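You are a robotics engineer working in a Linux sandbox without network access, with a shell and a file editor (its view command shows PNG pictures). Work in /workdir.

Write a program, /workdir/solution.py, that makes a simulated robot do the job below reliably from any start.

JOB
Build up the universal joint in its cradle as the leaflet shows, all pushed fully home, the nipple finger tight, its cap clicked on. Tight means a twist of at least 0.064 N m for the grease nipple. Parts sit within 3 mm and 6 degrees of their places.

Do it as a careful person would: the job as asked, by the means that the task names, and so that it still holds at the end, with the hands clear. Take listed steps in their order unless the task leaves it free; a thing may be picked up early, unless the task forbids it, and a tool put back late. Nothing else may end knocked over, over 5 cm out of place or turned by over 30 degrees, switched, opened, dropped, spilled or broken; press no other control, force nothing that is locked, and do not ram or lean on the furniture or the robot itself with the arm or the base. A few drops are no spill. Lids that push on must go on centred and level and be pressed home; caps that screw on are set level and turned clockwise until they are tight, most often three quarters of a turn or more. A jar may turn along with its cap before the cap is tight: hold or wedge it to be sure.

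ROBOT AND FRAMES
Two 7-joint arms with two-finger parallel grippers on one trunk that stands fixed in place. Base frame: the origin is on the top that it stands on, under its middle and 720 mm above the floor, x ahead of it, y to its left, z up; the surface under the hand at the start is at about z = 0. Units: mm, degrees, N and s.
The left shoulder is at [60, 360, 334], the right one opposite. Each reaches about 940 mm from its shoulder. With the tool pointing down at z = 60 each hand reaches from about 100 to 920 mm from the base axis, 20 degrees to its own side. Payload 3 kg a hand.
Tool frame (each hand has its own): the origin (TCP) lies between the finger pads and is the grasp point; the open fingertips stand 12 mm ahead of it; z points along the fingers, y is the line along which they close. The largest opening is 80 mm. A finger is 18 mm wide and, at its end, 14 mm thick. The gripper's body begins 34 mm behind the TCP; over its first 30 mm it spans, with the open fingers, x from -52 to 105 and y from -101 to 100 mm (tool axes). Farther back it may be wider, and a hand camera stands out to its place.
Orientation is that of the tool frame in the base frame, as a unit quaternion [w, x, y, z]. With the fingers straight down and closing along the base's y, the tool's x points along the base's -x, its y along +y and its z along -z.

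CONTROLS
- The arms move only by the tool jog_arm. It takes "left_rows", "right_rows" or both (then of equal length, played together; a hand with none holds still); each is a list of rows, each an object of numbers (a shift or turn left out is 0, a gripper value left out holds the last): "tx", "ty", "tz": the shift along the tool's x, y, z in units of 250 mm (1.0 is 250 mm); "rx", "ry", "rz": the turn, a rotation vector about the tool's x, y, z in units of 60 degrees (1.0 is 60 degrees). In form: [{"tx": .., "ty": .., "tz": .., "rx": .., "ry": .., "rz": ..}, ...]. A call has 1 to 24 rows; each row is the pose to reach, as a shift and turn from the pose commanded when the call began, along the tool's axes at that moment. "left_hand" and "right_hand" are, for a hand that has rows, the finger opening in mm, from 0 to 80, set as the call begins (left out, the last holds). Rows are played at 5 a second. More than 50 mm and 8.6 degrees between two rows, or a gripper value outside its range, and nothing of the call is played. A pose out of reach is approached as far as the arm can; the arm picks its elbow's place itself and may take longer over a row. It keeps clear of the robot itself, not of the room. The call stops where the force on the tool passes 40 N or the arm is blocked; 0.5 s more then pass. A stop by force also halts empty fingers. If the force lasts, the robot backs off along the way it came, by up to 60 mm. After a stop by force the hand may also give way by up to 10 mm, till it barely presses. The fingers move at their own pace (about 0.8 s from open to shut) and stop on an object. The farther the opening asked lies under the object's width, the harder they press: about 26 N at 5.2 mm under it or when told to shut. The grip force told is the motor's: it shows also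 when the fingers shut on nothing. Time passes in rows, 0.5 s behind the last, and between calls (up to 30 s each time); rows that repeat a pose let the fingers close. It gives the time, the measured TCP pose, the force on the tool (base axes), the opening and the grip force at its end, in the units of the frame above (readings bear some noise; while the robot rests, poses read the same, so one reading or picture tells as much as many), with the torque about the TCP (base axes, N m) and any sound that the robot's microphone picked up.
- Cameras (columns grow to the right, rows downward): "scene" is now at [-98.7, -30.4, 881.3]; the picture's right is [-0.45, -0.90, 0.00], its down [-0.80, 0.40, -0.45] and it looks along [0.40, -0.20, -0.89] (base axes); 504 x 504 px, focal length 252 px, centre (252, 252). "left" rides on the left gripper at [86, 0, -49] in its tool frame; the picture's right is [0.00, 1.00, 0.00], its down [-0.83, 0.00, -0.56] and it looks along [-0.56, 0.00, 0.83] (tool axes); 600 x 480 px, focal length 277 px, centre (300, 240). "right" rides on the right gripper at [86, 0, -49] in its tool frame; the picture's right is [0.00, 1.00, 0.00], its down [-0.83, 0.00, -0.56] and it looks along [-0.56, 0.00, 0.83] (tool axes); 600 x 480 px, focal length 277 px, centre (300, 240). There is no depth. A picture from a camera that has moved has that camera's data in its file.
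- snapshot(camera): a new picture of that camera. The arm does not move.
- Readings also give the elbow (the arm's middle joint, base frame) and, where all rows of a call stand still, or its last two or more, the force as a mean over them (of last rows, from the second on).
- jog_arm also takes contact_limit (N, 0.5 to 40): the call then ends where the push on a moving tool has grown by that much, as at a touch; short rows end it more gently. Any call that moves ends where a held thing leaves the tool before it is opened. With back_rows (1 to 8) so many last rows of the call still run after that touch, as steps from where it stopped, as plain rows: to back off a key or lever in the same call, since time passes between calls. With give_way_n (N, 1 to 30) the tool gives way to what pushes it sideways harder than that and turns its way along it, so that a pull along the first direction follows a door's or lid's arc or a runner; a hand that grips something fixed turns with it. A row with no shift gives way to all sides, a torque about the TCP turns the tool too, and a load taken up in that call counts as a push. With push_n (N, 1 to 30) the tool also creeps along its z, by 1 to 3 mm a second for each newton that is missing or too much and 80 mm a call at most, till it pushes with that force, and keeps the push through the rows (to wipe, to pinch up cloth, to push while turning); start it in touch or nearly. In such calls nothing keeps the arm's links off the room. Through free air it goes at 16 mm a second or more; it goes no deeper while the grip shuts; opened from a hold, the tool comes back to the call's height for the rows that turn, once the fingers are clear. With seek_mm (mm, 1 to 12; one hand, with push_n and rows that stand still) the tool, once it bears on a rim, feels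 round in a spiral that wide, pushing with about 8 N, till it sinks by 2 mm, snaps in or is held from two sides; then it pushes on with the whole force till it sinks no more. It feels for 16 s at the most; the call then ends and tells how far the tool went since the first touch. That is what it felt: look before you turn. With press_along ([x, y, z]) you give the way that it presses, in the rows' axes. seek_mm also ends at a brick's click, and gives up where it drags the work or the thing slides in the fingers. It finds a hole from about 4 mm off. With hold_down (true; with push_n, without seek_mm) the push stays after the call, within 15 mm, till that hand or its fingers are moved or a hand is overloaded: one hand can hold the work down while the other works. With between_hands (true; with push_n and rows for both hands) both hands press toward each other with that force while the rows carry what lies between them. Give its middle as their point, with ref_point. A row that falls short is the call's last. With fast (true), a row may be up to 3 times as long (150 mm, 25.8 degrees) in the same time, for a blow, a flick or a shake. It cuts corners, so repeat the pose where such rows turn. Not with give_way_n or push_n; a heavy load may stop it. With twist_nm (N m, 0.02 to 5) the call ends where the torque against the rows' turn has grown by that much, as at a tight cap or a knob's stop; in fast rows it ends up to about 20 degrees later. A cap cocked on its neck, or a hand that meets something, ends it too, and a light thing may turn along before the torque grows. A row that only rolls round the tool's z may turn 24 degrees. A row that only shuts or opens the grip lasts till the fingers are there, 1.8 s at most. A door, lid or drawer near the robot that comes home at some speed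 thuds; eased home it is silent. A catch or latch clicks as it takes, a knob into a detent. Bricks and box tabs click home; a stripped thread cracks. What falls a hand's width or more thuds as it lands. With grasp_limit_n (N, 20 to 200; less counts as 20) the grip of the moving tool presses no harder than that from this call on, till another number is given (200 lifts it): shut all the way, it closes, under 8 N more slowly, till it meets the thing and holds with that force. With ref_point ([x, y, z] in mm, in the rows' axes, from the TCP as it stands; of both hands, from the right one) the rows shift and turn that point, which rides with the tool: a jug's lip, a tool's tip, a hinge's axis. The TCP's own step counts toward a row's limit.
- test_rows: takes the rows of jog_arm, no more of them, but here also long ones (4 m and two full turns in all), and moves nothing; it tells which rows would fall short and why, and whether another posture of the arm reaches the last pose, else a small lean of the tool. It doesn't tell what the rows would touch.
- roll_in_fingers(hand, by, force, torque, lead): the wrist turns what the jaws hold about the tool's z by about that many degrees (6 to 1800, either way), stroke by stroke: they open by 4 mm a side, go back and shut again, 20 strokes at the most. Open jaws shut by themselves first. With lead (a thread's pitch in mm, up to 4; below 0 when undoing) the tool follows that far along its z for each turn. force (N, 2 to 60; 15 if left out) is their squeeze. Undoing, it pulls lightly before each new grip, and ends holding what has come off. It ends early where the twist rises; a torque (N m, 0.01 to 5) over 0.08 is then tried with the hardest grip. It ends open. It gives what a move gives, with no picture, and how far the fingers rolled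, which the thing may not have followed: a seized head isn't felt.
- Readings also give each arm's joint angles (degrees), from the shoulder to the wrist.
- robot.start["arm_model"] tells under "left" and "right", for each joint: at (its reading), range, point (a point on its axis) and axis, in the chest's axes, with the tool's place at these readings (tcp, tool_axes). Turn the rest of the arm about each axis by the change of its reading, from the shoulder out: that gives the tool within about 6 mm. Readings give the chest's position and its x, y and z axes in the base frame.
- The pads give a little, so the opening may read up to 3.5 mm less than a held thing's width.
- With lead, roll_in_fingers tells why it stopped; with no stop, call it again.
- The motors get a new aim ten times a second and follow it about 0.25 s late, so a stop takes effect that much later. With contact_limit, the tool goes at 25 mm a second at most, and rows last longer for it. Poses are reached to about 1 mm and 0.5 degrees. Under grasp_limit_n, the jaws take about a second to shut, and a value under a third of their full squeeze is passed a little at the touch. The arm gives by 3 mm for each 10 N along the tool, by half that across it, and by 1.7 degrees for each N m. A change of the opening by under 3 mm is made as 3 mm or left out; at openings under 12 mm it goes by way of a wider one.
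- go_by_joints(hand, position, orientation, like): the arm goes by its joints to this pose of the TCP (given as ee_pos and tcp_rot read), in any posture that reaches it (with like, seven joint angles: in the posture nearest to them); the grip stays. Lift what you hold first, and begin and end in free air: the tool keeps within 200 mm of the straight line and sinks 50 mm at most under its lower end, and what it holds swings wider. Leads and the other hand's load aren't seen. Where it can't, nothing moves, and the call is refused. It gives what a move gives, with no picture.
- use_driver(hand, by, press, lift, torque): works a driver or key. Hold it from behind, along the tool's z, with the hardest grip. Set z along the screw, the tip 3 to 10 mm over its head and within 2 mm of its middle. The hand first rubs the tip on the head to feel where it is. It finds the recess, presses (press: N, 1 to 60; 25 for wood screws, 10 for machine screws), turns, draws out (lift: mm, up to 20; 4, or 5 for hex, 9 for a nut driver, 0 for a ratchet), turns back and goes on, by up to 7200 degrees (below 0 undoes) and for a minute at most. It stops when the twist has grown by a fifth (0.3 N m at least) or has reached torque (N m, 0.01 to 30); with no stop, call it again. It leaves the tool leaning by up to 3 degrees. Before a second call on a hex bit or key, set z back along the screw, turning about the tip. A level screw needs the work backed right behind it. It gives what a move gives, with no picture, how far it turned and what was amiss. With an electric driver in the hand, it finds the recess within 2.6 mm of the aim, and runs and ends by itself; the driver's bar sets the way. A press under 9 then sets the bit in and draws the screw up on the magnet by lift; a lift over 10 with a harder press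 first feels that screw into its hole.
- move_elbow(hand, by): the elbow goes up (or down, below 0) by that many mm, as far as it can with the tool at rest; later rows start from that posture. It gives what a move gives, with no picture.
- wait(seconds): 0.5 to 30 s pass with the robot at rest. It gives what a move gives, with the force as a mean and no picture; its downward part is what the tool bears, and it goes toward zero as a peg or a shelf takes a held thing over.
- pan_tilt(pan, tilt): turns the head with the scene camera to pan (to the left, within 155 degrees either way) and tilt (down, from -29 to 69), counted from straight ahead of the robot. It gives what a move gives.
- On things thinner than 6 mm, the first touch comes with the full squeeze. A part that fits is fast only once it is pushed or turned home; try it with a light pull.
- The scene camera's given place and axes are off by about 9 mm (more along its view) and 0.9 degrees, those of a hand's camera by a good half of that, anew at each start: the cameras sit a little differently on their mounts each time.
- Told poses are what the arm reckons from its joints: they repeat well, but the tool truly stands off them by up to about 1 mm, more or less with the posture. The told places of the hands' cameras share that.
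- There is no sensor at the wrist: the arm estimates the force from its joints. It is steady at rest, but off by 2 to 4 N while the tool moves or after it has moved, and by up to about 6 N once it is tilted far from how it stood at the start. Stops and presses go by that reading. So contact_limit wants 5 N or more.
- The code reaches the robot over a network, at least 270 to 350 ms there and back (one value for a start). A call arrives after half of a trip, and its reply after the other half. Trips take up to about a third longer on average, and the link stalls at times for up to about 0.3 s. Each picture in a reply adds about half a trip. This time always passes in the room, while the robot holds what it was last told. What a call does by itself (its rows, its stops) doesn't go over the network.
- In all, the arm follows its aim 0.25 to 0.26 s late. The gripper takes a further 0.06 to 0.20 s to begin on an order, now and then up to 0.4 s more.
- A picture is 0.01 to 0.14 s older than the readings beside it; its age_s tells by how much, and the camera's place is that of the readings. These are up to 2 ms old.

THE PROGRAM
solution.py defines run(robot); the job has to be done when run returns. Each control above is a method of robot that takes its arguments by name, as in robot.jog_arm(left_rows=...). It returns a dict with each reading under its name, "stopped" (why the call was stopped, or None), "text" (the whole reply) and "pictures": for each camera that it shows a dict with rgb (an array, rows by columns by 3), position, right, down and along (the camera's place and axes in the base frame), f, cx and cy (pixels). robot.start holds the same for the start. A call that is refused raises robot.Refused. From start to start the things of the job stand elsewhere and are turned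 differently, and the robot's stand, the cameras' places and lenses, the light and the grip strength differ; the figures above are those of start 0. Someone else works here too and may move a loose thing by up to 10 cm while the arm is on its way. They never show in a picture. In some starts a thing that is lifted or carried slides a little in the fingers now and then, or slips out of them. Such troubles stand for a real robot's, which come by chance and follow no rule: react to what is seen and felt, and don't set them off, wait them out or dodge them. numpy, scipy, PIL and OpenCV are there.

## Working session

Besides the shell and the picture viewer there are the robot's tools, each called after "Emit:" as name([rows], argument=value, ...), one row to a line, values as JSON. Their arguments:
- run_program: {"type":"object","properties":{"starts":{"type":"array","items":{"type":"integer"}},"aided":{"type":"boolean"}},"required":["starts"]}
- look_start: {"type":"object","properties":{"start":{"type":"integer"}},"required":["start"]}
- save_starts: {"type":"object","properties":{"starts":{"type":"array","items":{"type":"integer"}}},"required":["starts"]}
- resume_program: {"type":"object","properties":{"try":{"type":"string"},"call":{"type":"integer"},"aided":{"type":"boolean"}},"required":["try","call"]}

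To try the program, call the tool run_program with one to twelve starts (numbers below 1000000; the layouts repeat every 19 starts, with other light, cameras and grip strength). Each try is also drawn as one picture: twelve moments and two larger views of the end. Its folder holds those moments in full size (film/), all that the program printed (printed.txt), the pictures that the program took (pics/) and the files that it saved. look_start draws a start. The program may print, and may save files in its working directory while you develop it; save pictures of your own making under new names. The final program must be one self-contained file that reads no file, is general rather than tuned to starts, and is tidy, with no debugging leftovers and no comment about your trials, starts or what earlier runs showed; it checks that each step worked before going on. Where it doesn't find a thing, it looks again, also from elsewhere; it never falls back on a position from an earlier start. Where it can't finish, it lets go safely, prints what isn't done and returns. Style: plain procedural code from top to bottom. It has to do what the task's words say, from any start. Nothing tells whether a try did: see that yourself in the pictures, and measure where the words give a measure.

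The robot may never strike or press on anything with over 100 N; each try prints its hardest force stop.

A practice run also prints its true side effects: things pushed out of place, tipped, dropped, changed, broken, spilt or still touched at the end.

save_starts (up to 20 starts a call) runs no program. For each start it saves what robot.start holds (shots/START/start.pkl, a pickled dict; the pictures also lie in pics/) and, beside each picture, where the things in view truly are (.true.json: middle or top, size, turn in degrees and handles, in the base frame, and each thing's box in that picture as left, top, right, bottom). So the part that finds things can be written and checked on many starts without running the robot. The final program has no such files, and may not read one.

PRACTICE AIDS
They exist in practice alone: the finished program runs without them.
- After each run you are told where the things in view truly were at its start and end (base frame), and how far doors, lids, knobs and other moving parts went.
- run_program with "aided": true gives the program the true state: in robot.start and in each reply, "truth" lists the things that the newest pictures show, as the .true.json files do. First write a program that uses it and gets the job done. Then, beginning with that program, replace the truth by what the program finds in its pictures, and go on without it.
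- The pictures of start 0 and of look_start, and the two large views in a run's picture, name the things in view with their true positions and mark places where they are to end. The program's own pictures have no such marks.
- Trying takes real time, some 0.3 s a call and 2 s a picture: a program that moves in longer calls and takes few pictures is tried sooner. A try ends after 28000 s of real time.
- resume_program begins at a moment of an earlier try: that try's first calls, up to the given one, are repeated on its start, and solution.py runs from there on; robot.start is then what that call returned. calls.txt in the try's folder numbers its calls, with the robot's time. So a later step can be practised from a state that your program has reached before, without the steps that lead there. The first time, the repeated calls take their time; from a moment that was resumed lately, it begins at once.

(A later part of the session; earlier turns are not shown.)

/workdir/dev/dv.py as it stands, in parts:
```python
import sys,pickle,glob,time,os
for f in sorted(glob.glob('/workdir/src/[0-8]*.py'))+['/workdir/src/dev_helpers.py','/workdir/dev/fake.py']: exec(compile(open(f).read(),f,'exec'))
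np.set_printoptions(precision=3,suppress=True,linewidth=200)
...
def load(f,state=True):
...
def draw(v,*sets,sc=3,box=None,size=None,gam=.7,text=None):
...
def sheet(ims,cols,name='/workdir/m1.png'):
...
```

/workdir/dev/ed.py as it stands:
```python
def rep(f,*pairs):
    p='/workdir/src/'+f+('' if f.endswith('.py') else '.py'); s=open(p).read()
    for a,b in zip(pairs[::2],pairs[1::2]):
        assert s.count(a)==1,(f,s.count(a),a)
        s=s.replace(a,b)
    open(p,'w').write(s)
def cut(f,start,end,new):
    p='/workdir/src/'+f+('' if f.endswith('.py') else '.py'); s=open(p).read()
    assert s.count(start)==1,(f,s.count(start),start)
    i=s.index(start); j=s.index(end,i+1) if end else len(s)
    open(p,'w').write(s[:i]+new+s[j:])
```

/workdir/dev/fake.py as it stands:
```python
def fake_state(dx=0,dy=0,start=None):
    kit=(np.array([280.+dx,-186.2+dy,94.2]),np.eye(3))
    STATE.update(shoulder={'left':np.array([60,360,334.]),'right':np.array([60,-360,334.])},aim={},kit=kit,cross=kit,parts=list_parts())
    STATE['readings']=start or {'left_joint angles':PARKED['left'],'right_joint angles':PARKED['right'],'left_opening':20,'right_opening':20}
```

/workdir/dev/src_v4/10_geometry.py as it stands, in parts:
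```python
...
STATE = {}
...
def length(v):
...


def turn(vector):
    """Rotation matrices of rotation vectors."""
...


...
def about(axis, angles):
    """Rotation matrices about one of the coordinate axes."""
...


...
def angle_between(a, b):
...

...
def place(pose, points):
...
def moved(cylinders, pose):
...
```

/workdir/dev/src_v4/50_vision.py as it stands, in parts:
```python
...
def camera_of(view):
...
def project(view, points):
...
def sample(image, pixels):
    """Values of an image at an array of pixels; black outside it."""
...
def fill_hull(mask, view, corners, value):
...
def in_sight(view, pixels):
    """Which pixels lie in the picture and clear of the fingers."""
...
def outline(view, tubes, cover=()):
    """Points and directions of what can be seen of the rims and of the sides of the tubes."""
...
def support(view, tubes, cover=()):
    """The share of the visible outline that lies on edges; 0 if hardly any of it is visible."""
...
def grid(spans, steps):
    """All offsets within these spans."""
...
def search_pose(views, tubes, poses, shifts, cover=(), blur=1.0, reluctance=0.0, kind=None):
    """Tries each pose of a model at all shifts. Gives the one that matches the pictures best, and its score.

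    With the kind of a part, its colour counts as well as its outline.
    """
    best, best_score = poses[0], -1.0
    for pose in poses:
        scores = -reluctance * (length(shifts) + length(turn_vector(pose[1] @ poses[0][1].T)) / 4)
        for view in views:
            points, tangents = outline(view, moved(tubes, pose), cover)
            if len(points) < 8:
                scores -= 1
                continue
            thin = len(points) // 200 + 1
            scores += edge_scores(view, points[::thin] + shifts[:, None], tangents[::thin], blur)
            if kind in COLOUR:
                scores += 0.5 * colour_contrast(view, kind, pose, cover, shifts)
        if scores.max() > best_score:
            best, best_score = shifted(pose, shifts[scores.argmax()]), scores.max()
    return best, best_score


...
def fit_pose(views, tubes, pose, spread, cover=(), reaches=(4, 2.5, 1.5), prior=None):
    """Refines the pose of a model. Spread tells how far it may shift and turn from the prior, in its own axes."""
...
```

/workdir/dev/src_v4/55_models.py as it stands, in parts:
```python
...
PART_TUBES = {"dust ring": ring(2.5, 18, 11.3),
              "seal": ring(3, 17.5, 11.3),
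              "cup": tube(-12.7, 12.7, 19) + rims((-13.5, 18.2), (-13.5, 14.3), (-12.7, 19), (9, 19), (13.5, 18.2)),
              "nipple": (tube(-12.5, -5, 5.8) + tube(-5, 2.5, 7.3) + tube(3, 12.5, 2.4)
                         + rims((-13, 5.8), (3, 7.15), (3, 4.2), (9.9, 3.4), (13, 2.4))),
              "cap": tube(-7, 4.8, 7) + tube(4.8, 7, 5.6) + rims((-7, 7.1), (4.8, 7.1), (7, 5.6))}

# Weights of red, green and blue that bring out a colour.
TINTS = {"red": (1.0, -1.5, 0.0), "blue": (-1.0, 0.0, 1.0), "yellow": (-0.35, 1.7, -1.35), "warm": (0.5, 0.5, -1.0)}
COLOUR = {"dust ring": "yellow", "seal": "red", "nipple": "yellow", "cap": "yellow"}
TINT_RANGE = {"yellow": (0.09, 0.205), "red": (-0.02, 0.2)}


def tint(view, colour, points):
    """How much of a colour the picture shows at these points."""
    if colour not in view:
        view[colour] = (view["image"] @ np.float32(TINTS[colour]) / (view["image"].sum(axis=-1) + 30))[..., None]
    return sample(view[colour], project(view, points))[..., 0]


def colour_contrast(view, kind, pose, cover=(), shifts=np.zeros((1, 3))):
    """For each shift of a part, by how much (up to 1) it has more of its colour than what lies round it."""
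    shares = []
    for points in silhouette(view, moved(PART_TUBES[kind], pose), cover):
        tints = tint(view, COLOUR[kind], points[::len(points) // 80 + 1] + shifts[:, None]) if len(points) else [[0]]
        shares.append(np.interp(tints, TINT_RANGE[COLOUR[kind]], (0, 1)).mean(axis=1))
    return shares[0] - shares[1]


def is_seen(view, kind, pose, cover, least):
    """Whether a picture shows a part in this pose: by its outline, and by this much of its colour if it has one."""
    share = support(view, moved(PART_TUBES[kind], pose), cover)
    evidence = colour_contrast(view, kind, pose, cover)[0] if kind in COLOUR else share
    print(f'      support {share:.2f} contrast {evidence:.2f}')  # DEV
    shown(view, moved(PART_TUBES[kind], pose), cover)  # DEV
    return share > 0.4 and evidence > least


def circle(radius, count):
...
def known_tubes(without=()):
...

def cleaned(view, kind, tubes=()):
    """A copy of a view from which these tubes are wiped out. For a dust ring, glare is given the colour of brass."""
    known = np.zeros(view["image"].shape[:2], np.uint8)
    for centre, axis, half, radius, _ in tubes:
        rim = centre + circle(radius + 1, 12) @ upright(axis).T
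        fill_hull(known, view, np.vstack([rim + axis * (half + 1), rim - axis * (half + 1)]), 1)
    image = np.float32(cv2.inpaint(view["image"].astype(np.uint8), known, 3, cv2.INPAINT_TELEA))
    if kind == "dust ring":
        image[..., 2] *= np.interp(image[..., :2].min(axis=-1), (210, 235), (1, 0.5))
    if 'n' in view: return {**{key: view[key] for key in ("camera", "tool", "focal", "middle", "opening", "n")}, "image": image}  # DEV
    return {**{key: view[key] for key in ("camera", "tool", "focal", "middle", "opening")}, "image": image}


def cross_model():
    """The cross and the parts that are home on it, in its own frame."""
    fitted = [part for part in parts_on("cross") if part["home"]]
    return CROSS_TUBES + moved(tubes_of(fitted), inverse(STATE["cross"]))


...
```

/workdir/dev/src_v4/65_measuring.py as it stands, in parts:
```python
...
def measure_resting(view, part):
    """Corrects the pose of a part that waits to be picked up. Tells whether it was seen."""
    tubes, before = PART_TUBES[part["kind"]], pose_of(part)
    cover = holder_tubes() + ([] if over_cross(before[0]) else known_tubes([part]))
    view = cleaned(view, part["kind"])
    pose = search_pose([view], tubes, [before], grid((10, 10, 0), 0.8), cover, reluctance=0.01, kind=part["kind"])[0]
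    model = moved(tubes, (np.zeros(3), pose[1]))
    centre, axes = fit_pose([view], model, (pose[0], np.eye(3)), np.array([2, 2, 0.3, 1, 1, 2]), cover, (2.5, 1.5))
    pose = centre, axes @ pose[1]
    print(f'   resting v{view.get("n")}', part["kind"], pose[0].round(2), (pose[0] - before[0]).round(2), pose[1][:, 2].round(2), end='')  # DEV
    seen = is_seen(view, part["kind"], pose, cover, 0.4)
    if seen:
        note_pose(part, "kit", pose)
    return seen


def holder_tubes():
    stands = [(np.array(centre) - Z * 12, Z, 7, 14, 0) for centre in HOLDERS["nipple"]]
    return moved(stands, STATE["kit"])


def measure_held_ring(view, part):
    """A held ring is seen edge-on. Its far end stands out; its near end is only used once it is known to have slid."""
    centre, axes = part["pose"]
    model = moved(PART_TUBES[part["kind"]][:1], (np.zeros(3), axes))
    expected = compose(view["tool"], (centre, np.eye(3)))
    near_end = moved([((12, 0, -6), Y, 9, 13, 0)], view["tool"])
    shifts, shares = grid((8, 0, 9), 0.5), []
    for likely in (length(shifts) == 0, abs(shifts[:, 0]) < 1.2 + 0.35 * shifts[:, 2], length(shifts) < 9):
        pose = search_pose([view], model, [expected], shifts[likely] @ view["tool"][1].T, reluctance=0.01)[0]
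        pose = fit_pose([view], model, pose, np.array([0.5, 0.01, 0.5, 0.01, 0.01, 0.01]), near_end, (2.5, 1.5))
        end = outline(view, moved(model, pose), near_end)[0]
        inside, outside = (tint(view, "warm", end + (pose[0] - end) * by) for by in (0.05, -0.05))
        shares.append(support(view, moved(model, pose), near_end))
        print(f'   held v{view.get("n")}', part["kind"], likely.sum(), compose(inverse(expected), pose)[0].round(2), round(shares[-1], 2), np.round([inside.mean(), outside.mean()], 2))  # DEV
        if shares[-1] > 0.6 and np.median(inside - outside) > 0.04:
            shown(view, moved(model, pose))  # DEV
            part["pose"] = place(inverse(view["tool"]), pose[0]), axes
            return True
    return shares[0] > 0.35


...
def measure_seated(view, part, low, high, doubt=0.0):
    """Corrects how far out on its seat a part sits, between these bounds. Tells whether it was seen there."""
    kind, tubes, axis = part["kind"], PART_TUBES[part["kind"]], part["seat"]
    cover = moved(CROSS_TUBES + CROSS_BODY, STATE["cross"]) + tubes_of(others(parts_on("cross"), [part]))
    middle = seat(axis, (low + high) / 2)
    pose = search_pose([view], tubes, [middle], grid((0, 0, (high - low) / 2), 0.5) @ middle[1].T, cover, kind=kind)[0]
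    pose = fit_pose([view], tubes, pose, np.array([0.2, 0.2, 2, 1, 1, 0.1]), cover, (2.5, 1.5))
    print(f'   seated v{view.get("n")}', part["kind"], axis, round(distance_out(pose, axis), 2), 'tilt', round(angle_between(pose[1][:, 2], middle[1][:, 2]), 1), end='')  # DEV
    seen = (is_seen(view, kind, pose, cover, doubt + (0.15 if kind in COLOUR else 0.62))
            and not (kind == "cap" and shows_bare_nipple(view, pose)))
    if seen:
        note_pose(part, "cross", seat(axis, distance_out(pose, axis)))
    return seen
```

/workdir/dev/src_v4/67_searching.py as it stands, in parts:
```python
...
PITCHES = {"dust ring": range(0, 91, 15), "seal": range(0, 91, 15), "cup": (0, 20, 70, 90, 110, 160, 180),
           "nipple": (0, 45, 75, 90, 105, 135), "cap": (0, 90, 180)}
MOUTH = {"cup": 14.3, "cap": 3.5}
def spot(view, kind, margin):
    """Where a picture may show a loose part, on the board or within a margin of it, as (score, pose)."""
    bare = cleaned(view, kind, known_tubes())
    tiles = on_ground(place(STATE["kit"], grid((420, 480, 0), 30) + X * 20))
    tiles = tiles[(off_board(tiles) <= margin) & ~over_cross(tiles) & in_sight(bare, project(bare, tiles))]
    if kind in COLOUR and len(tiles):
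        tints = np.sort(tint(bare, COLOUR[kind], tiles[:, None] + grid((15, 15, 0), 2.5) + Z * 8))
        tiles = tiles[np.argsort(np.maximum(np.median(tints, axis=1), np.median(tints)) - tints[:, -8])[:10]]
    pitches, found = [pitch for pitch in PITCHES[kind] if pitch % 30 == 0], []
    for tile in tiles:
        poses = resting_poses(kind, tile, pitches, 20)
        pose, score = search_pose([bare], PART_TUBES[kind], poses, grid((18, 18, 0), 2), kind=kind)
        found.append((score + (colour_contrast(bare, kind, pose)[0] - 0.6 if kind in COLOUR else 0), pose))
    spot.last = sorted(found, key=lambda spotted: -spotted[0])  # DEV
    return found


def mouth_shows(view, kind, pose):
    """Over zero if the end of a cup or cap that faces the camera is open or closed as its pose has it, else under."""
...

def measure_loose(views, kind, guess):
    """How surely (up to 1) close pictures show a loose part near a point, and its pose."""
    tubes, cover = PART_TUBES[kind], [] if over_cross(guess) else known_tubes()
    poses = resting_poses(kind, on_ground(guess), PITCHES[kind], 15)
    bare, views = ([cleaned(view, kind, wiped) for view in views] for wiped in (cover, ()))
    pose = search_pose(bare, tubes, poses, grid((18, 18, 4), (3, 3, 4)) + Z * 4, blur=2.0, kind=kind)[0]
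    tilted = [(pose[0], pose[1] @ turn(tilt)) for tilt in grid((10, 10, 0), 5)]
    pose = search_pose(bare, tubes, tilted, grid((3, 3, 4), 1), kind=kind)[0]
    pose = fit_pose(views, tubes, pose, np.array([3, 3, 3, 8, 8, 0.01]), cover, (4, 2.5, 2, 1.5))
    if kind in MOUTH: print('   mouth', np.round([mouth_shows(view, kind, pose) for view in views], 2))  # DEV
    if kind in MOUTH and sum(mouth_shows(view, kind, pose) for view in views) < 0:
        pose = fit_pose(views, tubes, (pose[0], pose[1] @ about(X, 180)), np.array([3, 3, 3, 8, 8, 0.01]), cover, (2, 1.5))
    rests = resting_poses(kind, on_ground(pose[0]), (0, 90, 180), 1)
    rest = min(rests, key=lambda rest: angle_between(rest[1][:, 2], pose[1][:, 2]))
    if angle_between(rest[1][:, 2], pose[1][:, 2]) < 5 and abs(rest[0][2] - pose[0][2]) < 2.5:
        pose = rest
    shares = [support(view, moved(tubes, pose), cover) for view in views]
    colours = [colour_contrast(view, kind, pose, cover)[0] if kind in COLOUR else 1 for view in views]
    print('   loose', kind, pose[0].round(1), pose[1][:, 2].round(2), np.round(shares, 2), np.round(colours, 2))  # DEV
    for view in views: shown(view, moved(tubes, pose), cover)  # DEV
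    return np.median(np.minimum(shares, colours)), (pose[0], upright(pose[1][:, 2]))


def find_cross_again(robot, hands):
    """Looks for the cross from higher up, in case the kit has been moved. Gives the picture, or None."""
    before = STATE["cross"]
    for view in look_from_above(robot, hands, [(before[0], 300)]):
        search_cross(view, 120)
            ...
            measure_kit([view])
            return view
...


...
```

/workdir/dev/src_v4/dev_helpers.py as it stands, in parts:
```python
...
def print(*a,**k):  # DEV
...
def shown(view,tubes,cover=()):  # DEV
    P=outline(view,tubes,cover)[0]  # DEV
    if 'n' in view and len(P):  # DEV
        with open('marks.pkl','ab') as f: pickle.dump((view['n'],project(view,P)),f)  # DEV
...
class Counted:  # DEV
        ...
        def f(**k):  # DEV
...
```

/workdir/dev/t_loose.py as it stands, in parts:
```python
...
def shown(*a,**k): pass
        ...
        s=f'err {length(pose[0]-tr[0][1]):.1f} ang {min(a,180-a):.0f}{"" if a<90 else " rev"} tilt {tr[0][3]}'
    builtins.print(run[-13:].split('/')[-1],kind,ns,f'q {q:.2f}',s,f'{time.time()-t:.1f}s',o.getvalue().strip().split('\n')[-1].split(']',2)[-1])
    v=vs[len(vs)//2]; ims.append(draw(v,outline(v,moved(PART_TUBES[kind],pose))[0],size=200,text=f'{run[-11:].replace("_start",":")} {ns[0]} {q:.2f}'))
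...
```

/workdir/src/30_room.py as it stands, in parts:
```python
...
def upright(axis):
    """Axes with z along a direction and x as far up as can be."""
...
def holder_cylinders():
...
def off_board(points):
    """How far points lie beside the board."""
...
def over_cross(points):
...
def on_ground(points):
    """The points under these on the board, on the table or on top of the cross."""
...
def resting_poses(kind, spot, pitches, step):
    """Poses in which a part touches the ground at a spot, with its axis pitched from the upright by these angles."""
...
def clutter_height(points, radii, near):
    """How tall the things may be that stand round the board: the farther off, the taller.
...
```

```bash
cd /workdir; python3 - <<'EOF'
exec(open('/workdir/dev/ed.py').read())
cut('55_models','def tint(view, colour, points):','def colour_contrast(','''def tint_map(image, colour):
    return (image @ np.float32(TINTS[colour]) / (image.sum(axis=-1) + 30))[..., None]


def tint(view, colour, points):
    """How much of a colour the picture shows at these points."""
    if colour not in view:
        view[colour] = tint_map(view["image"], colour)
    return sample(view[colour], project(view, points))[..., 0]


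''')
cut('55_models','def cleaned(view, kind, tubes=()):','def cross_model():','''def with_image(view, image):
    if 'n' in view: return {**{key: view[key] for key in ("camera", "tool", "focal", "middle", "opening", "n")}, "image": np.float32(image)}  # DEV
    return {**{key: view[key] for key in ("camera", "tool", "focal", "middle", "opening")}, "image": np.float32(image)}


def deglared(view, kind):
    """A copy of a view in which, for a dust ring, glare has the colour of brass."""
    image = view["image"].copy()
    if kind == "dust ring":
        image[..., 2] *= np.interp(image[..., :2].min(axis=-1), (210, 235), (1, 0.5))
    return with_image(view, image)


def wiped(view, kind, tubes):
    """A copy of a view without these tubes. For a cup, all that is not the grey of steel is painted over, too."""
    known = np.zeros(view["image"].shape[:2], np.uint8)
    for centre, axis, half, radius, _ in tubes:
        rim = centre + circle(radius + 1, 12) @ upright(axis).T
        fill_hull(known, view, np.vstack([rim + axis * (half + 1), rim - axis * (half + 1)]), 1)
    image = np.float32(cv2.inpaint(view["image"].astype(np.uint8), known, 3, cv2.INPAINT_TELEA))
    if kind == "cup":
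        warmth = tint_map(cv2.GaussianBlur(image, (0, 0), 1), "warm")
        image = WOOD + (image - WOOD) * np.interp(warmth, (-0.06, -0.02, 0.08, 0.115), (0, 1, 1, 0))
    return deglared(with_image(view, image), kind)


''')
rep('55_models','TINT_RANGE = {"yellow": (0.09, 0.205), "red": (-0.02, 0.2)}\n','TINT_RANGE = {"yellow": (0.09, 0.205), "red": (-0.02, 0.2)}\nWOOD = np.array([120.0, 70.0, 20.0])\n')
cut('65_measuring','def holder_tubes():','def measure_held_ring','''def holder_tubes():
    return [(*cylinder, 0) for cylinder in holder_cylinders()]


''')
rep('65_measuring','view = cleaned(view, part["kind"])','view = deglared(view, part["kind"])')
rep('67_searching','bare = cleaned(view, kind, known_tubes())','bare = wiped(view, kind, known_tubes())')
cut('67_searching','def measure_loose(views, kind, guess):','def find_cross_again','''def settled(views, kind, pose, cover):
    """A rough pose of a loose part, made exact. One that is nearly at rest on the ground is taken to be so."""
    tubes, spread = PART_TUBES[kind], np.array([3, 3, 3, 8, 8, 0.01])
    pose = fit_pose(views, tubes, pose, spread, cover, (4, 2.5, 2, 1.5))
    if kind in MOUTH and sum(mouth_shows(view, kind, pose) for view in views) < 0:
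        pose = fit_pose(views, tubes, (pose[0], pose[1] @ about(X, 180)), spread, cover, (2, 1.5))
    rests = resting_poses(kind, on_ground(pose[0]), (0, 90, 180), 1)
    rest = min(rests, key=lambda rest: angle_between(rest[1][:, 2], pose[1][:, 2]))
    near = angle_between(rest[1][:, 2], pose[1][:, 2]) < 5 and -5 < pose[0][2] - rest[0][2] < 2.5
    return pose, rest if near else (pose[0], upright(pose[1][:, 2]))


def measure_loose(views, kind, guess):
    """How surely (up to 1) close pictures show a loose part near a point, and its pose."""
    tubes, known = PART_TUBES[kind], [] if over_cross(guess) else known_tubes()
    bare, views = [wiped(view, kind, known) for view in views], [deglared(view, kind) for view in views]
    cover, sightings = known + holder_tubes(), []
    rough = [search_pose(bare, tubes, resting_poses(kind, on_ground(guess), [pitch], 15),
                         grid((18, 18, 4), (3, 3, 4)) + Z * 4, blur=2.0, kind=kind) for pitch in PITCHES[kind]]
    for pose, _ in sorted(rough, key=lambda found: -found[1])[:3]:
        tilted = [(pose[0], pose[1] @ turn(tilt)) for tilt in grid((10, 10, 0), 5)]
        pose, rest = settled(views, kind, search_pose(bare, tubes, tilted, grid((3, 3, 4), 1), kind=kind)[0], cover)
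        shares = [support(view, moved(tubes, pose), cover) for view in views]
        colours = [colour_contrast(view, kind, pose, cover)[0] if kind in COLOUR
                   else support(plain, moved(tubes, pose), cover) for view, plain in zip(views, bare)]
        sightings.append(((np.mean(shares) + np.median(colours)) / 2, rest, shares, colours))  # DEV
        continue  # DEV
        sightings.append(((np.mean(shares) + np.median(colours)) / 2, rest))
    q, pose, shares, colours = max(sightings, key=lambda sighting: sighting[0])  # DEV
    print('   loose', kind, round(q, 2), [round(float(s[0]), 2) for s in sightings], pose[0].round(1), pose[1][:, 2].round(2), np.round(shares, 2), np.round(colours, 2))  # DEV
    for view in views: shown(view, moved(tubes, pose), cover)  # DEV
    return q, pose  # DEV
    return max(sightings, key=lambda sighting: sighting[0])


''')
EOF
sed -i "s/split('\]',2)\[-1\])/split(']',3)[-1], o.getvalue().strip().split('\\\\n')[-1].split('[')[1])/" dev/t_loose.py
python3 dev/t_loose.py cup pos > /tmp/pos1.txt & python3 dev/t_loose.py cup neg 2 > /tmp/neg1.txt; wait; cat /tmp/pos1.txt | cut -c1-150; sort -t q -k2 /tmp/neg1.txt | tail -12
```

```text
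035_start19 cup [184, 185, 186] q 0.54 err 1.5 ang 2 rev tilt 90 7.5s  [0.78 0.61 0.54] [0.44 0.51 0.38] 0.54, 0.27, 0.28] 
035_start25 cup [170, 171, 172] q 0.35 err 3.8 ang 84 rev tilt 90 6.8s  [0.45 0.41 0.33] [0.28 0.3  0.3 ] 0.32, 0.35, 0.32] 
035_start25 cup [272, 273, 274] q 0.35 err 6.5 ang 81 tilt 90 6.8s  [0.55 0.37 0.26] [0.31 0.34 0.18] 0.31, 0.35, 0.35] 
035_start30 cup [91, 92, 93] q 0.33 err 12.6 ang 89 tilt 90 7.1s  [0.52 0.3  0.27] [0.46 0.3  0.26] 0.33, 0.32, 0.33] 
035_start30 cup [116, 117, 118] q 0.75 err 1.7 ang 0 rev tilt 180 6.9s  [0.86 0.76 0.93] [0.71 0.61 0.66] 0.75, 0.75, 0.72] 
035_start25 cup [260, 261, 262] q 0.42  6.6s  [0.55 0.59 0.15] [0.48 0.41 0.18] 0.42, 0.41, 0.18] 
035_start25 cup [231, 232, 233] q 0.43  6.3s  [0.52 0.26 0.46] [0.51 0.22 0.44] 0.36, 0.43, 0.18] 
035_start20 cup [120, 121, 122] q 0.45  6.7s  [0.64 0.4  0.41] [0.63 0.42 0.41] 0.45, 0.43, 0.41] 
033_start20 cup [52, 53] q 0.47  4.5s  [0.68 0.29] [0.68 0.23] 0.47, 0.37, 0.34] 
035_start25 cup [183, 184, 185] q 0.47  6.4s  [0.46 0.49 0.62] [0.42 0.42 0.61] 0.47, 0.4, 0.39] 
035_start25 cup [287, 288, 289] q 0.47  6.8s  [0.63 0.4  0.45] [0.63 0.4  0.45] 0.47, 0.43, 0.43] 
035_start19 cup [233, 234, 235] q 0.49  6.6s  [0.53 0.64 0.45] [0.43 0.52 0.37] 0.32, 0.49, 0.37] 
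035_start25 cup [254, 255, 256] q 0.50  6.7s  [0.54 0.55 0.27] [0.55 0.61 0.34] 0.5, 0.45, 0.34] 
033_start20 cup [60, 61] q 0.51  4.1s  [0.41 0.62] [0.41 0.62] 0.51, 0.49, 0.46] 
035_start25 cup [293, 294, 295] q 0.52  6.8s  [0.38 0.56 0.54] [0.39 0.54 0.55] 0.38, 0.52, 0.45] 
035_start30 cup [110, 111, 112] q 0.63  6.5s  [0.57 0.68 0.71] [0.63 0.54 0.61] 0.63, 0.63, 0.63] 
033_start22 cup [34, 35] q 0.85  4.4s  [0.94 0.8 ] [0.84 0.8 ] 0.81, 0.85, 0.84] 
```

```bash
cd /workdir; cat > dev/t_dbg.py <<'EOF'
exec(open('/workdir/dev/dv.py').read())
ims=[]
for run,ns,c,ax,g in (('035_start25',(170,171,172),(337,-135,34),Y,(338,-137,26)),('035_start30',(91,92,93),(363,-237,34),X,(363,-236,26))):
    vs=[load(f'/workdir/runs/{run}/v{n:03d}.pkl') for n in ns]
    bare=[wiped(v,'cup',known_tubes()) for v in vs]; T=PART_TUBES['cup']
    for s in (1,-1):
        p,sc=search_pose(bare,T,[(np.array(c,float),upright(ax*s))],grid((4,4,4),1),blur=2.0); print(p[0],sc)
    for pitch in PITCHES['cup']:
        q,sc=search_pose(bare,T,resting_poses('cup',on_ground(np.array(g,float)),[pitch],15),grid((18, 18, 4), (3, 3, 4)) + Z * 4, blur=2.0); print('  ',pitch,q[0],q[1][:,2],sc)
    ims+=[draw(b,outline(b,moved(T,p))[0],size=300) for b in bare]
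sheet(ims,3)
EOF
python3 dev/t_dbg.py
```

```text
[ 336. -135.   34.] 0.8437989006459247
[ 336. -134.   34.] 0.6735041824735929
   0 [ 338.    -137.      29.199] [0. 0. 1.] 0.6693297582656426
   20 [ 335.    -134.      34.883] [0.33  0.089 0.94 ] 0.779158444224019
   70 [ 338.   -140.     38.17] [-0.94   0.     0.342] 0.6182238335087435
   90 [ 335.    -134.      34.699] [-0. -1.  0.] 0.671304891860361
   110 [ 338.   -131.     42.17] [-0.94   0.    -0.342] 0.7174167784391174
   160 [ 335.    -134.      34.883] [-0.33   0.089 -0.94 ] 0.7664561396278169
   180 [ 338.    -137.      29.199] [ 0.  0. -1.] 0.7350402818219578
[ 365. -240.   33.] 0.42147514733411084
[ 366. -241.   36.] 0.3211584504219065
   0 [ 363.    -239.      37.889] [0. 0. 1.] 0.2765474621140375
   20 [ 360.    -227.      43.574] [0.296 0.171 0.94 ] 0.39925704379354277
   70 [ 363.    -245.      38.861] [-0.    -0.94   0.342] 0.4413295389279205
   90 [ 369.    -248.      39.389] [-0. -1.  0.] 0.47429770187534065
   110 [ 363.    -251.      38.861] [-0.    -0.94  -0.342] 0.40945695661223114
   160 [ 369.    -230.      39.574] [ 0.242  0.242 -0.94 ] 0.37402244946342433
   180 [ 366.    -239.      29.889] [ 0.  0. -1.] 0.3128203582239093
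```

View /workdir/m1.png

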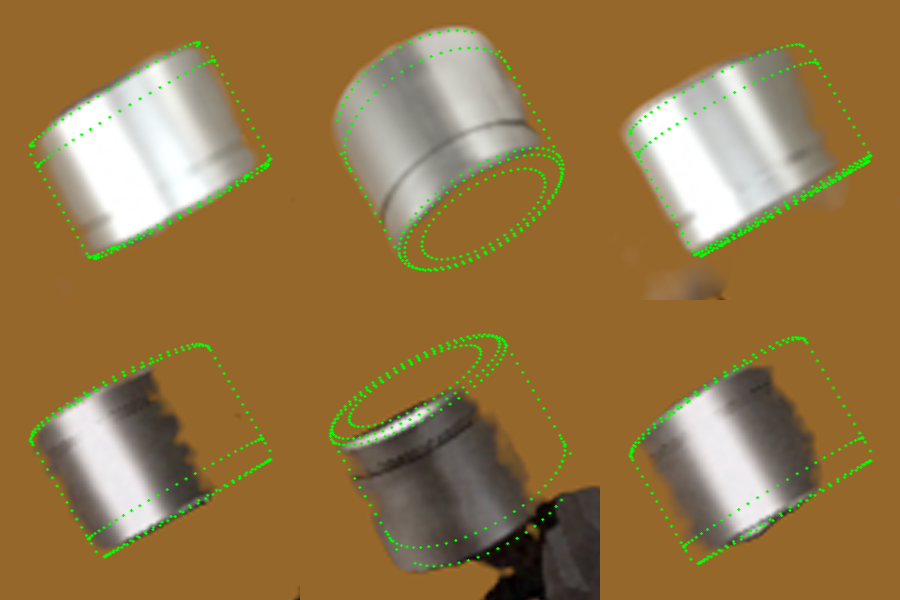

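```bash
cd /workdir; cat > dev/t_dbg.py <<'EOF'
exec(open('/workdir/dev/dv.py').read())
def prep(v,mode,blur):
    gx, gy = (cv2.Sobel(v["image"], cv2.CV_32F, *order) / 8 for order in ((1, 0), (0, 1)))
    xx, yy, xy = (gx * gx).sum(-1), (gy * gy).sum(-1), (gx * gy).sum(-1)
    if mode=='plain': f=np.dstack([xx - yy, 2 * xy]) / (xx + yy + 30)[..., None]; v[blur]=cv2.GaussianBlur(f,(0,0),blur)
    if mode=='dog': f=np.dstack([xx - yy, 2 * xy]) / (xx + yy + 30)[..., None]; v[blur]=cv2.GaussianBlur(f,(0,0),blur)-cv2.GaussianBlur(f,(0,0),3*blur)
    if mode=='local': f=np.dstack([xx - yy, 2 * xy]) / (xx + yy + 30+2*cv2.GaussianBlur(xx+yy,(0,0),3))[..., None]; v[blur]=cv2.GaussianBlur(f,(0,0),blur)
    if mode=='hard': f=np.dstack([xx - yy, 2 * xy]) / (xx + yy + 200)[..., None]; v[blur]=cv2.GaussianBlur(f,(0,0),blur)
for run,ns,c,ax,g in (('035_start25',(170,171,172),(337,-135,34),Y,(338,-137,26)),('035_start25',(272,273,274),(337,-135,34),Y,(338,-137,26)),('035_start30',(91,92,93),(363,-237,34),X,(363,-236,26)),('035_start19',(184,185,186),(193,-184,34),X,(192,-184,26))):
    vs=[load(f'/workdir/runs/{run}/v{n:03d}.pkl') for n in ns]; T=PART_TUBES['cup']
    for mode,blur,step in (('plain',2.,3),('dog',2.,3),('local',2.,3),('hard',2.,3),('plain',1.5,2),('dog',1.5,2)):
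        bare=[wiped(v,'seal',known_tubes()) for v in vs]
        for b in bare: prep(b,mode,blur)
        t=time.time()
        R=[search_pose(bare,T,[p],grid((18, 18, 0), step), blur=blur) for p in resting_poses('cup',on_ground(np.array(g,float)),(0,90,180,20,70,110,160),15)]
        R.sort(key=lambda r:-r[1])
        k=[i for i,(p,s) in enumerate(R) if abs(p[1][:,2]@ax)>.93 and length(p[0]-c)<6]
        print(run,ns[0],mode,blur,step,'rank',k[:3],round(R[0][1],2),round(R[k[0]][1],2) if k else None,round(time.time()-t,1))
EOF
python3 dev/t_dbg.py
```

```text
035_start25 170 plain 2.0 3 rank [4, 10, 83] 0.68 0.63 1.5
035_start25 170 dog 2.0 3 rank [0, 1, 12] 0.47 0.47 1.5
035_start25 170 local 2.0 3 rank [0, 2, 73] 0.28 0.28 1.5
035_start25 170 hard 2.0 3 rank [0, 2, 75] 0.46 0.46 1.5
035_start25 170 plain 1.5 2 rank [0, 1, 80] 0.93 0.93 2.8
035_start25 170 dog 1.5 2 rank [0, 1, 40] 0.62 0.62 2.8
035_start25 272 plain 2.0 3 rank [13, 27, 75] 0.72 0.63 1.6
035_start25 272 dog 2.0 3 rank [0, 1, 4] 0.53 0.53 1.5
035_start25 272 local 2.0 3 rank [1, 3, 57] 0.3 0.3 1.5
035_start25 272 hard 2.0 3 rank [0, 1, 64] 0.47 0.47 1.5
035_start25 272 plain 1.5 2 rank [2, 39, 75] 0.79 0.77 2.8
035_start25 272 dog 1.5 2 rank [0, 1, 46] 0.54 0.54 2.8
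035_start30 91 plain 2.0 3 rank [0, 1, 85] 0.64 0.64 1.5
035_start30 91 dog 2.0 3 rank [0, 1, 30] 0.48 0.48 1.6
035_start30 91 local 2.0 3 rank [0, 1, 69] 0.31 0.31 1.5
035_start30 91 hard 2.0 3 rank [0, 1, 68] 0.43 0.43 1.6
035_start30 91 plain 1.5 2 rank [0, 7, 80] 0.76 0.76 2.9
035_start30 91 dog 1.5 2 rank [0, 1, 19] 0.45 0.45 2.9
035_start19 184 plain 2.0 3 rank [0, 57, 63] 0.6 0.6 1.5
035_start19 184 dog 2.0 3 rank [1, 2, 13] 0.31 0.31 1.4
035_start19 184 local 2.0 3 rank [0, 31, 35] 0.28 0.28 1.4
035_start19 184 hard 2.0 3 rank [0, 1, 27] 0.4 0.4 1.4
035_start19 184 plain 1.5 2 rank [1, 48, 50] 0.8 0.71 2.7
035_start19 184 dog 1.5 2 rank [0, 9, 12] 0.36 0.36 2.7
```

```bash
cd /workdir; python3 - <<'EOF'
exec(open('/workdir/dev/ed.py').read())
cut('55_models','def with_image(view, image):','def cross_model():','''def with_image(view, image, **more):
    more['n'] = view.get('n')  # DEV
    kept = {key: view[key] for key in ("camera", "tool", "focal", "middle", "opening")}
    return {**kept, "image": np.float32(image), **more}


def deglared(view, kind):
    """A copy of a view in which, for a dust ring, glare has the colour of brass."""
    image = view["image"].copy()
    if kind == "dust ring":
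        image[..., 2] *= np.interp(image[..., :2].min(axis=-1), (210, 235), (1, 0.5))
    return with_image(view, image)


def wiped(view, kind, tubes):
    """A copy of a view without these tubes. For a cup, which has no colour to go by, only strong edges count."""
    known = np.zeros(view["image"].shape[:2], np.uint8)
    for centre, axis, half, radius, _ in tubes:
        rim = centre + circle(radius + 1, 12) @ upright(axis).T
        fill_hull(known, view, np.vstack([rim + axis * (half + 1), rim - axis * (half + 1)]), 1)
    image = cv2.inpaint(deglared(view, kind)["image"].astype(np.uint8), known, 3, cv2.INPAINT_TELEA)
    return with_image(view, image, grain=200 if kind == "cup" else 30)


def steel_only(view):
    """A copy of a view in which all that is not grey is painted over."""
    warmth = tint_map(cv2.GaussianBlur(view["image"], (0, 0), 1), "warm")
    grey = np.interp(warmth, (-0.06, -0.02, 0.08, 0.115), (0, 1, 1, 0))
    return with_image(view, WOOD + (view["image"] - WOOD) * grey, grain=200)


''')
rep('50_vision','(xx + yy + 30)[..., None]','(xx + yy + view.get("grain", 30))[..., None]')
rep('67_searching','''        colours = [colour_contrast(view, kind, pose, cover)[0] if kind in COLOUR
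                   else support(plain, moved(tubes, pose), cover) for view, plain in zip(views, bare)]
''','''        colours = [colour_contrast(view, kind, pose, cover)[0] if kind in COLOUR else min(shares) for view in views]
''',
'''    bare = wiped(view, kind, known_tubes())
    tiles = on_ground(place(STATE["kit"], grid((420, 480, 0), 30) + X * 20))
    tiles = tiles[(off_board(tiles) <= margin) & ~over_cross(tiles) & in_sight(bare, project(bare, tiles))]
''','''    bare = wiped(view, kind, known_tubes())
    if kind == "cup":
        bare = steel_only(bare)
    tiles = on_ground(place(STATE["kit"], grid((420, 480, 0), 30) + X * 20))
    tiles = tiles[(off_board(tiles) <= margin) & (clutter_height(tiles, 0, 0) == 0) & ~over_cross(tiles)
                  & in_sight(bare, project(bare, tiles))]
''')
rep('dev_helpers',"if 'n' in view and len(P)","if view.get('n') and len(P)")
EOF
python3 dev/t_loose.py cup pos > /tmp/pos1.txt & python3 dev/t_loose.py cup neg 2 > /tmp/neg1.txt; wait; cat /tmp/pos1.txt | cut -c1-150; sort -t q -k2 /tmp/neg1.txt | tail -8
cat > dev/t_spotcup.py <<'EOF'
exec(open('/workdir/dev/dv.py').read())
for run,ns,c in (('035_start25',(173,174,175,176),(337,-135)),('035_start19',(187,188,189,190),(193,-184)),('035_start30',range(104,113),None)):
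    for n in ns:
        v=load(f'/workdir/runs/{run}/v{n:03d}.pkl')
        if camera_of(v)[0][2]<260: continue
        t=time.time(); F=sorted(spot(v,'cup',0),key=lambda f:-f[0]); print(run,n,c,[(round(float(s),2),p[0][:2].round().tolist()) for s,p in F[:5]],round(time.time()-t))
EOF
python3 dev/t_spotcup.py
```

```text
035_start19 cup [184, 185, 186] q 0.72 err 1.3 ang 0 rev tilt 90 6.9s  [0.83 0.75 0.68] [0.68 0.68 0.68] 0.72, 0.35, 0.32] 
035_start25 cup [170, 171, 172] q 0.49 err 4.0 ang 1 rev tilt 90 6.9s  [0.59 0.43 0.64] [0.43 0.43 0.43] 0.49, 0.48, 0.3] 
035_start25 cup [272, 273, 274] q 0.72 err 0.9 ang 0 rev tilt 90 6.9s  [0.69 0.76 0.78] [0.69 0.69 0.69] 0.3, 0.72, 0.4] 
035_start30 cup [91, 92, 93] q 0.76 err 1.6 ang 1 rev tilt 90 7.1s  [0.85 0.72 0.85] [0.72 0.72 0.72] 0.76, 0.3, 0.29] 
035_start30 cup [116, 117, 118] q 0.79 err 1.7 ang 0 rev tilt 180 6.6s  [0.86 0.75 0.93] [0.75 0.75 0.75] 0.79, 0.79, 0.71] 
035_start25 cup [219, 220, 221] q 0.46  6.4s  [0.53 0.69 0.39] [0.39 0.39 0.39] 0.37, 0.36, 0.46] 
035_start19 cup [209, 210, 211] q 0.46  6.7s  [0.51 0.44 0.47] [0.44 0.44 0.44] 0.46, 0.4, 0.36] 
035_start19 cup [221, 222, 223] q 0.51  6.7s  [0.48 0.63 0.51] [0.48 0.48 0.48] 0.51, 0.42, 0.45] 
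033_start20 cup [38, 39] q 0.52  4.3s  [0.52 0.53] [0.52 0.52] 0.44, 0.4, 0.52] 
035_start25 cup [183, 184, 185] q 0.52  6.3s  [0.5  0.5  0.64] [0.5 0.5 0.5] 0.35, 0.34, 0.52] 
033_start30 cup [42, 43] q 0.60  4.2s  [0.55 0.75] [0.55 0.55] 0.6, 0.35, 0.44] 
035_start30 cup [110, 111, 112] q 0.62  6.5s  [0.58 0.68 0.71] [0.58 0.58 0.58] 0.62, 0.61, 0.62] 
033_start22 cup [34, 35] q 0.85  4.4s  [0.94 0.82] [0.82 0.82] 0.85, 0.84, 0.83] 
035_start25 173 (337, -135) [(0.43, [336.0, -136.0]), (0.39, [338.0, -134.0]), (0.39, [336.0, -136.0]), (0.37, [342.0, -140.0]), (0.35, [383.0, -244.0])] 20
035_start25 174 (337, -135) [(0.41, [356.0, -192.0]), (0.41, [396.0, -40.0]), (0.4, [373.0, -206.0]), (0.38, [462.0, -15.0]), (0.38, [355.0, -192.0])] 21
035_start25 175 (337, -135) [(0.35, [338.0, -144.0]), (0.35, [338.0, -144.0]), (0.32, [336.0, -136.0]), (0.31, [336.0, -136.0]), (0.27, [357.0, -222.0])] 17
035_start25 176 (337, -135) [(0.76, [452.0, -133.0]), (0.5, [385.0, -238.0]), (0.46, [396.0, -36.0]), (0.41, [392.0, -70.0]), (0.4, [338.0, -106.0])] 16
035_start19 187 (193, -184) [(0.34, [188.0, -185.0]), (0.33, [273.0, -130.0]), (0.29, [439.0, -68.0]), (0.28, [283.0, -154.0]), (0.27, [194.0, -186.0])] 19
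035_start19 188 (193, -184) [(0.35, [166.0, -411.0]), (0.33, [438.0, -358.0]), (0.32, [168.0, -409.0]), (0.28, [325.0, -152.0]), (0.27, [311.0, -140.0])] 22
035_start19 189 (193, -184) [(0.31, [178.0, -205.0]), (0.26, [180.0, -181.0]), (0.22, [284.0, -210.0]), (0.21, [309.0, -166.0]), (0.21, [295.0, 72.0])] 16
035_start19 190 (193, -184) [(0.68, [377.0, -106.0]), (0.5, [403.0, -108.0]), (0.46, [343.0, -4.0]), (0.46, [319.0, -112.0]), (0.44, [319.0, -112.0])] 15
035_start30 106 None [(0.81, [257.0, -414.0]), (0.81, [257.0, -414.0]), (0.42, [283.0, -148.0]), (0.4, [283.0, -148.0]), (0.39, [437.0, -288.0])] 15
035_start30 107 None [(0.4, [257.0, -414.0]), (0.4, [257.0, -414.0]), (0.35, [295.0, -254.0]), (0.34, [293.0, -218.0]), (0.33, [167.0, -460.0])] 22
035_start30 108 None [(0.25, [301.0, 12.0]), (0.24, [161.0, -364.0]), (0.24, [301.0, -258.0]), (0.23, [437.0, -200.0]), (0.23, [233.0, -210.0])] 17
035_start30 109 None [(0.78, [257.0, -414.0]), (0.76, [257.0, -414.0]), (0.27, [303.0, -214.0]), (0.27, [309.0, -252.0]), (0.26, [335.0, -244.0])] 16
```

```bash
cd /workdir; python3 - <<'EOF'
exec(open('/workdir/dev/ed.py').read())
cut('55_models','def steel_only(view):','def cross_model():','')
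cut('55_models','# Weights of red, green and blue','def colour_contrast(','''# Weights of red, green and blue that bring out a colour. The grey of a cup only stands out against the board.
TINTS = {"red": (1.0, -1.5, 0.0), "blue": (-1.0, 0.0, 1.0), "yellow": (-0.35, 1.7, -1.35),
         "warm": (0.5, 0.5, -1.0), "grey": (-0.5, -0.5, 1.0)}
TINT_RANGE = {"yellow": (0.09, 0.205), "red": (-0.02, 0.2), "grey": (-0.115, -0.08)}
COLOUR = {"dust ring": "yellow", "seal": "red", "cup": "grey", "nipple": "yellow", "cap": "yellow"}
COLOURFUL = ("dust ring", "seal", "nipple", "cap")


def tint(view, colour, points):
    """How much of a colour the picture shows at these points."""
    if colour not in view:
        view[colour] = (view["image"] @ np.float32(TINTS[colour]) / (view["image"].sum(axis=-1) + 30))[..., None]
    return sample(view[colour], project(view, points))[..., 0]


''')
rep('55_models','if kind in COLOUR else share','if kind in COLOURFUL else share')
rep('50_vision','if kind in COLOUR:','if kind in COLOURFUL:')
rep('65_measuring','0.15 if kind in COLOUR else','0.15 if kind in COLOURFUL else')
rep('67_searching','''    if kind == "cup":
        bare = steel_only(bare)
''','','if kind in COLOUR and len(tiles)','if kind in COLOURFUL and len(tiles)',
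'found.append((score + (colour_contrast(bare, kind, pose)[0] - 0.6 if kind in COLOUR else 0), pose))',
'found.append((score + colour_contrast(bare, kind, pose)[0] - (0.6 if kind in COLOURFUL else 0.4), pose))',
'if kind in COLOUR else min(shares)','if kind in COLOURFUL else min(shares)')
EOF
grep -n "in COLOUR\b" src/*; python3 dev/t_spotcup.py
```

```text
035_start25 173 (337, -135) [(0.62, [338.0, -130.0]), (0.61, [338.0, -130.0]), (0.59, [338.0, -130.0]), (0.57, [338.0, -130.0]), (0.27, [357.0, -250.0])] 20
035_start25 174 (337, -135) [(0.88, [396.0, -42.0]), (0.46, [340.0, -134.0]), (0.44, [338.0, -122.0]), (0.44, [338.0, -122.0]), (0.38, [334.0, -136.0])] 21
035_start25 175 (337, -135) [(0.54, [336.0, -144.0]), (0.52, [336.0, -144.0]), (0.42, [342.0, -134.0]), (0.38, [332.0, -134.0]), (0.15, [213.0, -223.0])] 16
035_start25 176 (337, -135) [(1.03, [366.0, -24.0]), (0.24, [429.0, -220.0]), (0.21, [452.0, -131.0]), (0.17, [334.0, -136.0]), (0.15, [357.0, -250.0])] 16
035_start19 187 (193, -184) [(0.74, [371.0, -110.0]), (0.56, [438.0, -390.0]), (0.4, [193.0, -171.0]), (0.34, [188.0, -185.0]), (0.3, [193.0, -170.0])] 21
035_start19 188 (193, -184) [(0.34, [438.0, -358.0]), (0.16, [299.0, -166.0]), (0.15, [298.0, -200.0]), (0.13, [162.0, -373.0]), (0.13, [305.0, 44.0])] 26
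035_start19 189 (193, -184) [(0.26, [194.0, -182.0]), (0.25, [194.0, -181.0]), (0.22, [282.0, -210.0]), (0.17, [287.0, -156.0]), (0.12, [258.0, -166.0])] 23
035_start19 190 (193, -184) [(0.9, [375.0, -106.0]), (0.29, [313.0, -162.0]), (0.21, [258.0, -198.0]), (0.14, [308.0, -196.0]), (0.14, [297.0, -22.0])] 22
035_start30 106 None [(1.31, [257.0, -414.0]), (1.31, [257.0, -414.0]), (0.94, [437.0, -302.0]), (0.57, [283.0, -148.0]), (0.56, [283.0, -148.0])] 21
035_start30 107 None [(0.64, [257.0, -414.0]), (0.64, [257.0, -414.0]), (0.47, [253.0, -428.0]), (0.46, [253.0, -428.0]), (0.16, [293.0, -218.0])] 28
035_start30 108 None [(0.19, [283.0, -260.0]), (0.13, [307.0, -214.0]), (0.09, [163.0, -224.0]), (0.09, [163.0, -224.0]), (0.09, [163.0, -358.0])] 23
035_start30 109 None [(1.27, [257.0, -414.0]), (1.25, [257.0, -414.0]), (0.19, [287.0, -264.0]), (0.18, [257.0, -248.0]), (0.16, [315.0, -214.0])] 21
```

```bash
cd /workdir; python3 - <<'EOF'
exec(open('/workdir/dev/ed.py').read())
rep('67_searching','''    tiles = tiles[(off_board(tiles) <= margin) & (clutter_height(tiles, 0, 0) == 0) & ~over_cross(tiles)
                  & in_sight(bare, project(bare, tiles))]
''','''    shown = in_sight(bare, project(bare, tiles[:, None] + circle(30, 8) + Z * 15)).all(axis=1)
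    tiles = tiles[shown & (off_board(tiles) <= margin) & (clutter_height(tiles, 0, 0) == 0) & ~over_cross(tiles)]
''','shown = in_sight','visible = in_sight','tiles[shown &','tiles[visible &')
EOF
python3 dev/t_spotcup.py; cat dev/t_cap4.py | head -30
```

```text
035_start25 173 (337, -135) [(0.62, [338.0, -130.0]), (0.61, [338.0, -130.0]), (0.59, [338.0, -130.0]), (0.57, [338.0, -130.0]), (0.27, [357.0, -250.0])] 30
035_start25 174 (337, -135) [(0.46, [340.0, -134.0]), (0.44, [338.0, -122.0]), (0.44, [338.0, -122.0]), (0.38, [334.0, -136.0]), (0.13, [392.0, -100.0])] 29
035_start25 175 (337, -135) [(0.54, [336.0, -144.0]), (0.52, [336.0, -144.0]), (0.42, [342.0, -134.0]), (0.38, [332.0, -134.0]), (0.14, [403.0, 18.0])] 25
035_start25 176 (337, -135) [(0.17, [334.0, -136.0]), (0.15, [357.0, -250.0]), (0.02, [336.0, -142.0]), (0.02, [336.0, -142.0]), (-0.01, [357.0, -388.0])] 22
035_start19 187 (193, -184) [(0.4, [193.0, -171.0]), (0.34, [188.0, -185.0]), (0.3, [193.0, -170.0]), (0.28, [283.0, -156.0]), (0.25, [192.0, -168.0])] 19
035_start19 188 (193, -184) [(0.16, [299.0, -166.0]), (0.15, [298.0, -200.0]), (0.13, [162.0, -373.0]), (0.13, [305.0, 44.0]), (0.12, [305.0, 44.0])] 25
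035_start19 189 (193, -184) [(0.26, [194.0, -182.0]), (0.22, [282.0, -210.0]), (0.17, [287.0, -156.0]), (0.12, [258.0, -166.0]), (0.08, [331.0, -34.0])] 16
035_start19 190 (193, -184) [(0.21, [258.0, -198.0]), (0.14, [308.0, -196.0]), (0.11, [187.0, -171.0]), (0.09, [194.0, -186.0]), (0.09, [194.0, -185.0])] 13
035_start30 106 None [(1.31, [257.0, -414.0]), (1.31, [257.0, -414.0]), (0.24, [257.0, -246.0]), (0.22, [257.0, -248.0]), (0.2, [307.0, -248.0])] 14
035_start30 107 None [(0.64, [257.0, -414.0]), (0.64, [257.0, -414.0]), (0.47, [253.0, -428.0]), (0.46, [253.0, -428.0]), (0.16, [293.0, -218.0])] 22
035_start30 108 None [(0.19, [283.0, -260.0]), (0.13, [307.0, -214.0]), (0.09, [163.0, -224.0]), (0.09, [163.0, -224.0]), (0.02, [401.0, 20.0])] 16
035_start30 109 None [(1.27, [257.0, -414.0]), (1.25, [257.0, -414.0]), (0.19, [287.0, -264.0]), (0.18, [257.0, -248.0]), (0.16, [315.0, -214.0])] 15
exec(open('/workdir/dev/dv.py').read())
for d in sorted(glob.glob('/workdir/runs/025_*')+glob.glob('/workdir/runs/022_*'))[int(sys.argv[1])::2]:
    load(d+'/v009.pkl'); cap=STATE['parts'][-1]; was=pose_of(cap)[0].round(); cap['on']=None; out=[]
    for n in (1,5):
        v=load(f'{d}/v{n:03d}.pkl',False); spot(v,'cap',70); out+=spot.last
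    out.sort(key=lambda a:-a[0]); g=[]
    print(d[-11:],was,' '.join(('*' if length(p[0]-was)<20 else '')+f'{sc:.2f}({p[0][0]:.0f},{p[0][1]:.0f},{p[0][2]:.0f}|{p[1][2,2]:.0f})' for sc,p in out[:8]),flush=True)
```

```bash
cd /workdir; (python3 dev/t_cap4.py 0 & python3 dev/t_cap4.py 1; wait) 2>&1 | cut -c1-140
```

```text
022_start10 [ 499. -456.    7.] *1.48(497,-458,7|1) *1.47(499,-458,7|1) *0.40(487,-452,22|0) 0.28(543,-372,7|-1) 0.23(545,-372,7|-1) 0.12(54
/022_start2 [ 340. -261.   22.] *1.50(340,-260,22|-1) *1.27(342,-260,22|1) *0.50(340,-260,22|-1) 0.35(498,-424,7|-1) 0.35(498,-424,7|-1) *0.
/022_start3 [ 182. -316.    8.] *1.60(182,-316,7|-1) *1.60(182,-316,7|-1) *1.57(182,-318,7|1) *1.57(182,-318,7|1) *1.55(182,-318,7|-1) *1.49
/022_start4 [ 282. -257.   22.] *1.38(282,-257,23|-1) *1.38(282,-257,23|-1) *1.27(282,-257,23|-1) *1.09(282,-257,23|-1) 0.28(492,-469,8|-1) 
025_start19 [ 419. -432.   23.] *1.29(422,-435,23|1) *1.20(425,-441,8|-1) *1.18(422,-435,23|1) 1.10(425,-445,8|-1) 0.49(431,-449,8|0) 0.12(4
025_start21 [ 339. -259.   22.] *1.09(337,-260,22|-1) *0.92(339,-260,22|1) *0.84(341,-258,22|1) *0.52(341,-260,22|1) 0.27(495,-422,7|-1) 0.2
025_start22 [ 182. -315.    7.] *1.55(182,-315,7|-1) *1.54(182,-315,7|-1) *1.53(180,-317,7|1) *1.45(182,-315,7|-1) *1.43(180,-315,7|1) *1.41
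025_start23 [ 281. -256.   22.] *1.25(283,-256,22|-1) *1.21(281,-256,22|-1) *0.91(283,-258,22|-1) 0.38(323,-176,22|-1) 0.35(323,-174,22|-1) 
025_start26 [ 430. -304.   22.] *1.23(430,-305,22|-1) *1.18(428,-305,22|-1) *1.17(428,-305,22|-1) *1.12(428,-303,22|-1) 0.25(546,-321,7|-1) 
025_start28 [ 405. -348.   22.] *1.40(404,-348,22|-1) *1.27(406,-350,22|-1) *0.39(404,-344,22|-1) 0.32(548,-374,7|-1) 0.27(546,-372,7|-1) 0.
025_start29 [ 497. -460.    7.] *1.48(499,-459,7|1) *1.43(499,-459,7|1) *1.41(499,-459,7|1) 0.35(547,-373,7|-1) 0.06(547,-337,7|-1) -0.13(29
025_start30 [ 265. -324.   23.] *1.11(266,-324,22|-1) 0.27(496,-372,7|-1) 0.23(498,-372,7|-1) *0.19(264,-324,22|1) 0.09(498,-336,7|-1) -0.02
025_start32 [ 385. -489.   22.] *1.06(388,-502,7|1) *1.04(386,-490,22|1) *1.02(386,-492,22|1) *0.95(388,-496,7|1) 0.43(392,-502,7|0) *0.30(3
025_start33 [ 219. -370.   23.] *1.52(217,-371,22|-1) *1.45(217,-371,22|-1) *1.42(213,-375,7|-1) 1.41(211,-381,7|-1) 1.40(211,-381,7|-1) *1.
025_start34 [ 394. -324.   22.] *1.30(397,-324,22|1) *1.22(397,-324,22|1) *1.01(395,-326,22|1) *1.00(395,-326,22|1) *0.75(395,-328,22|-1) 0.
025_start35 [ 334. -382.   22.] *1.15(335,-380,22|-1) *1.14(335,-380,22|-1) *1.12(337,-380,22|-1) *1.12(337,-380,22|-1) 0.26(495,-323,7|-1) 
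```

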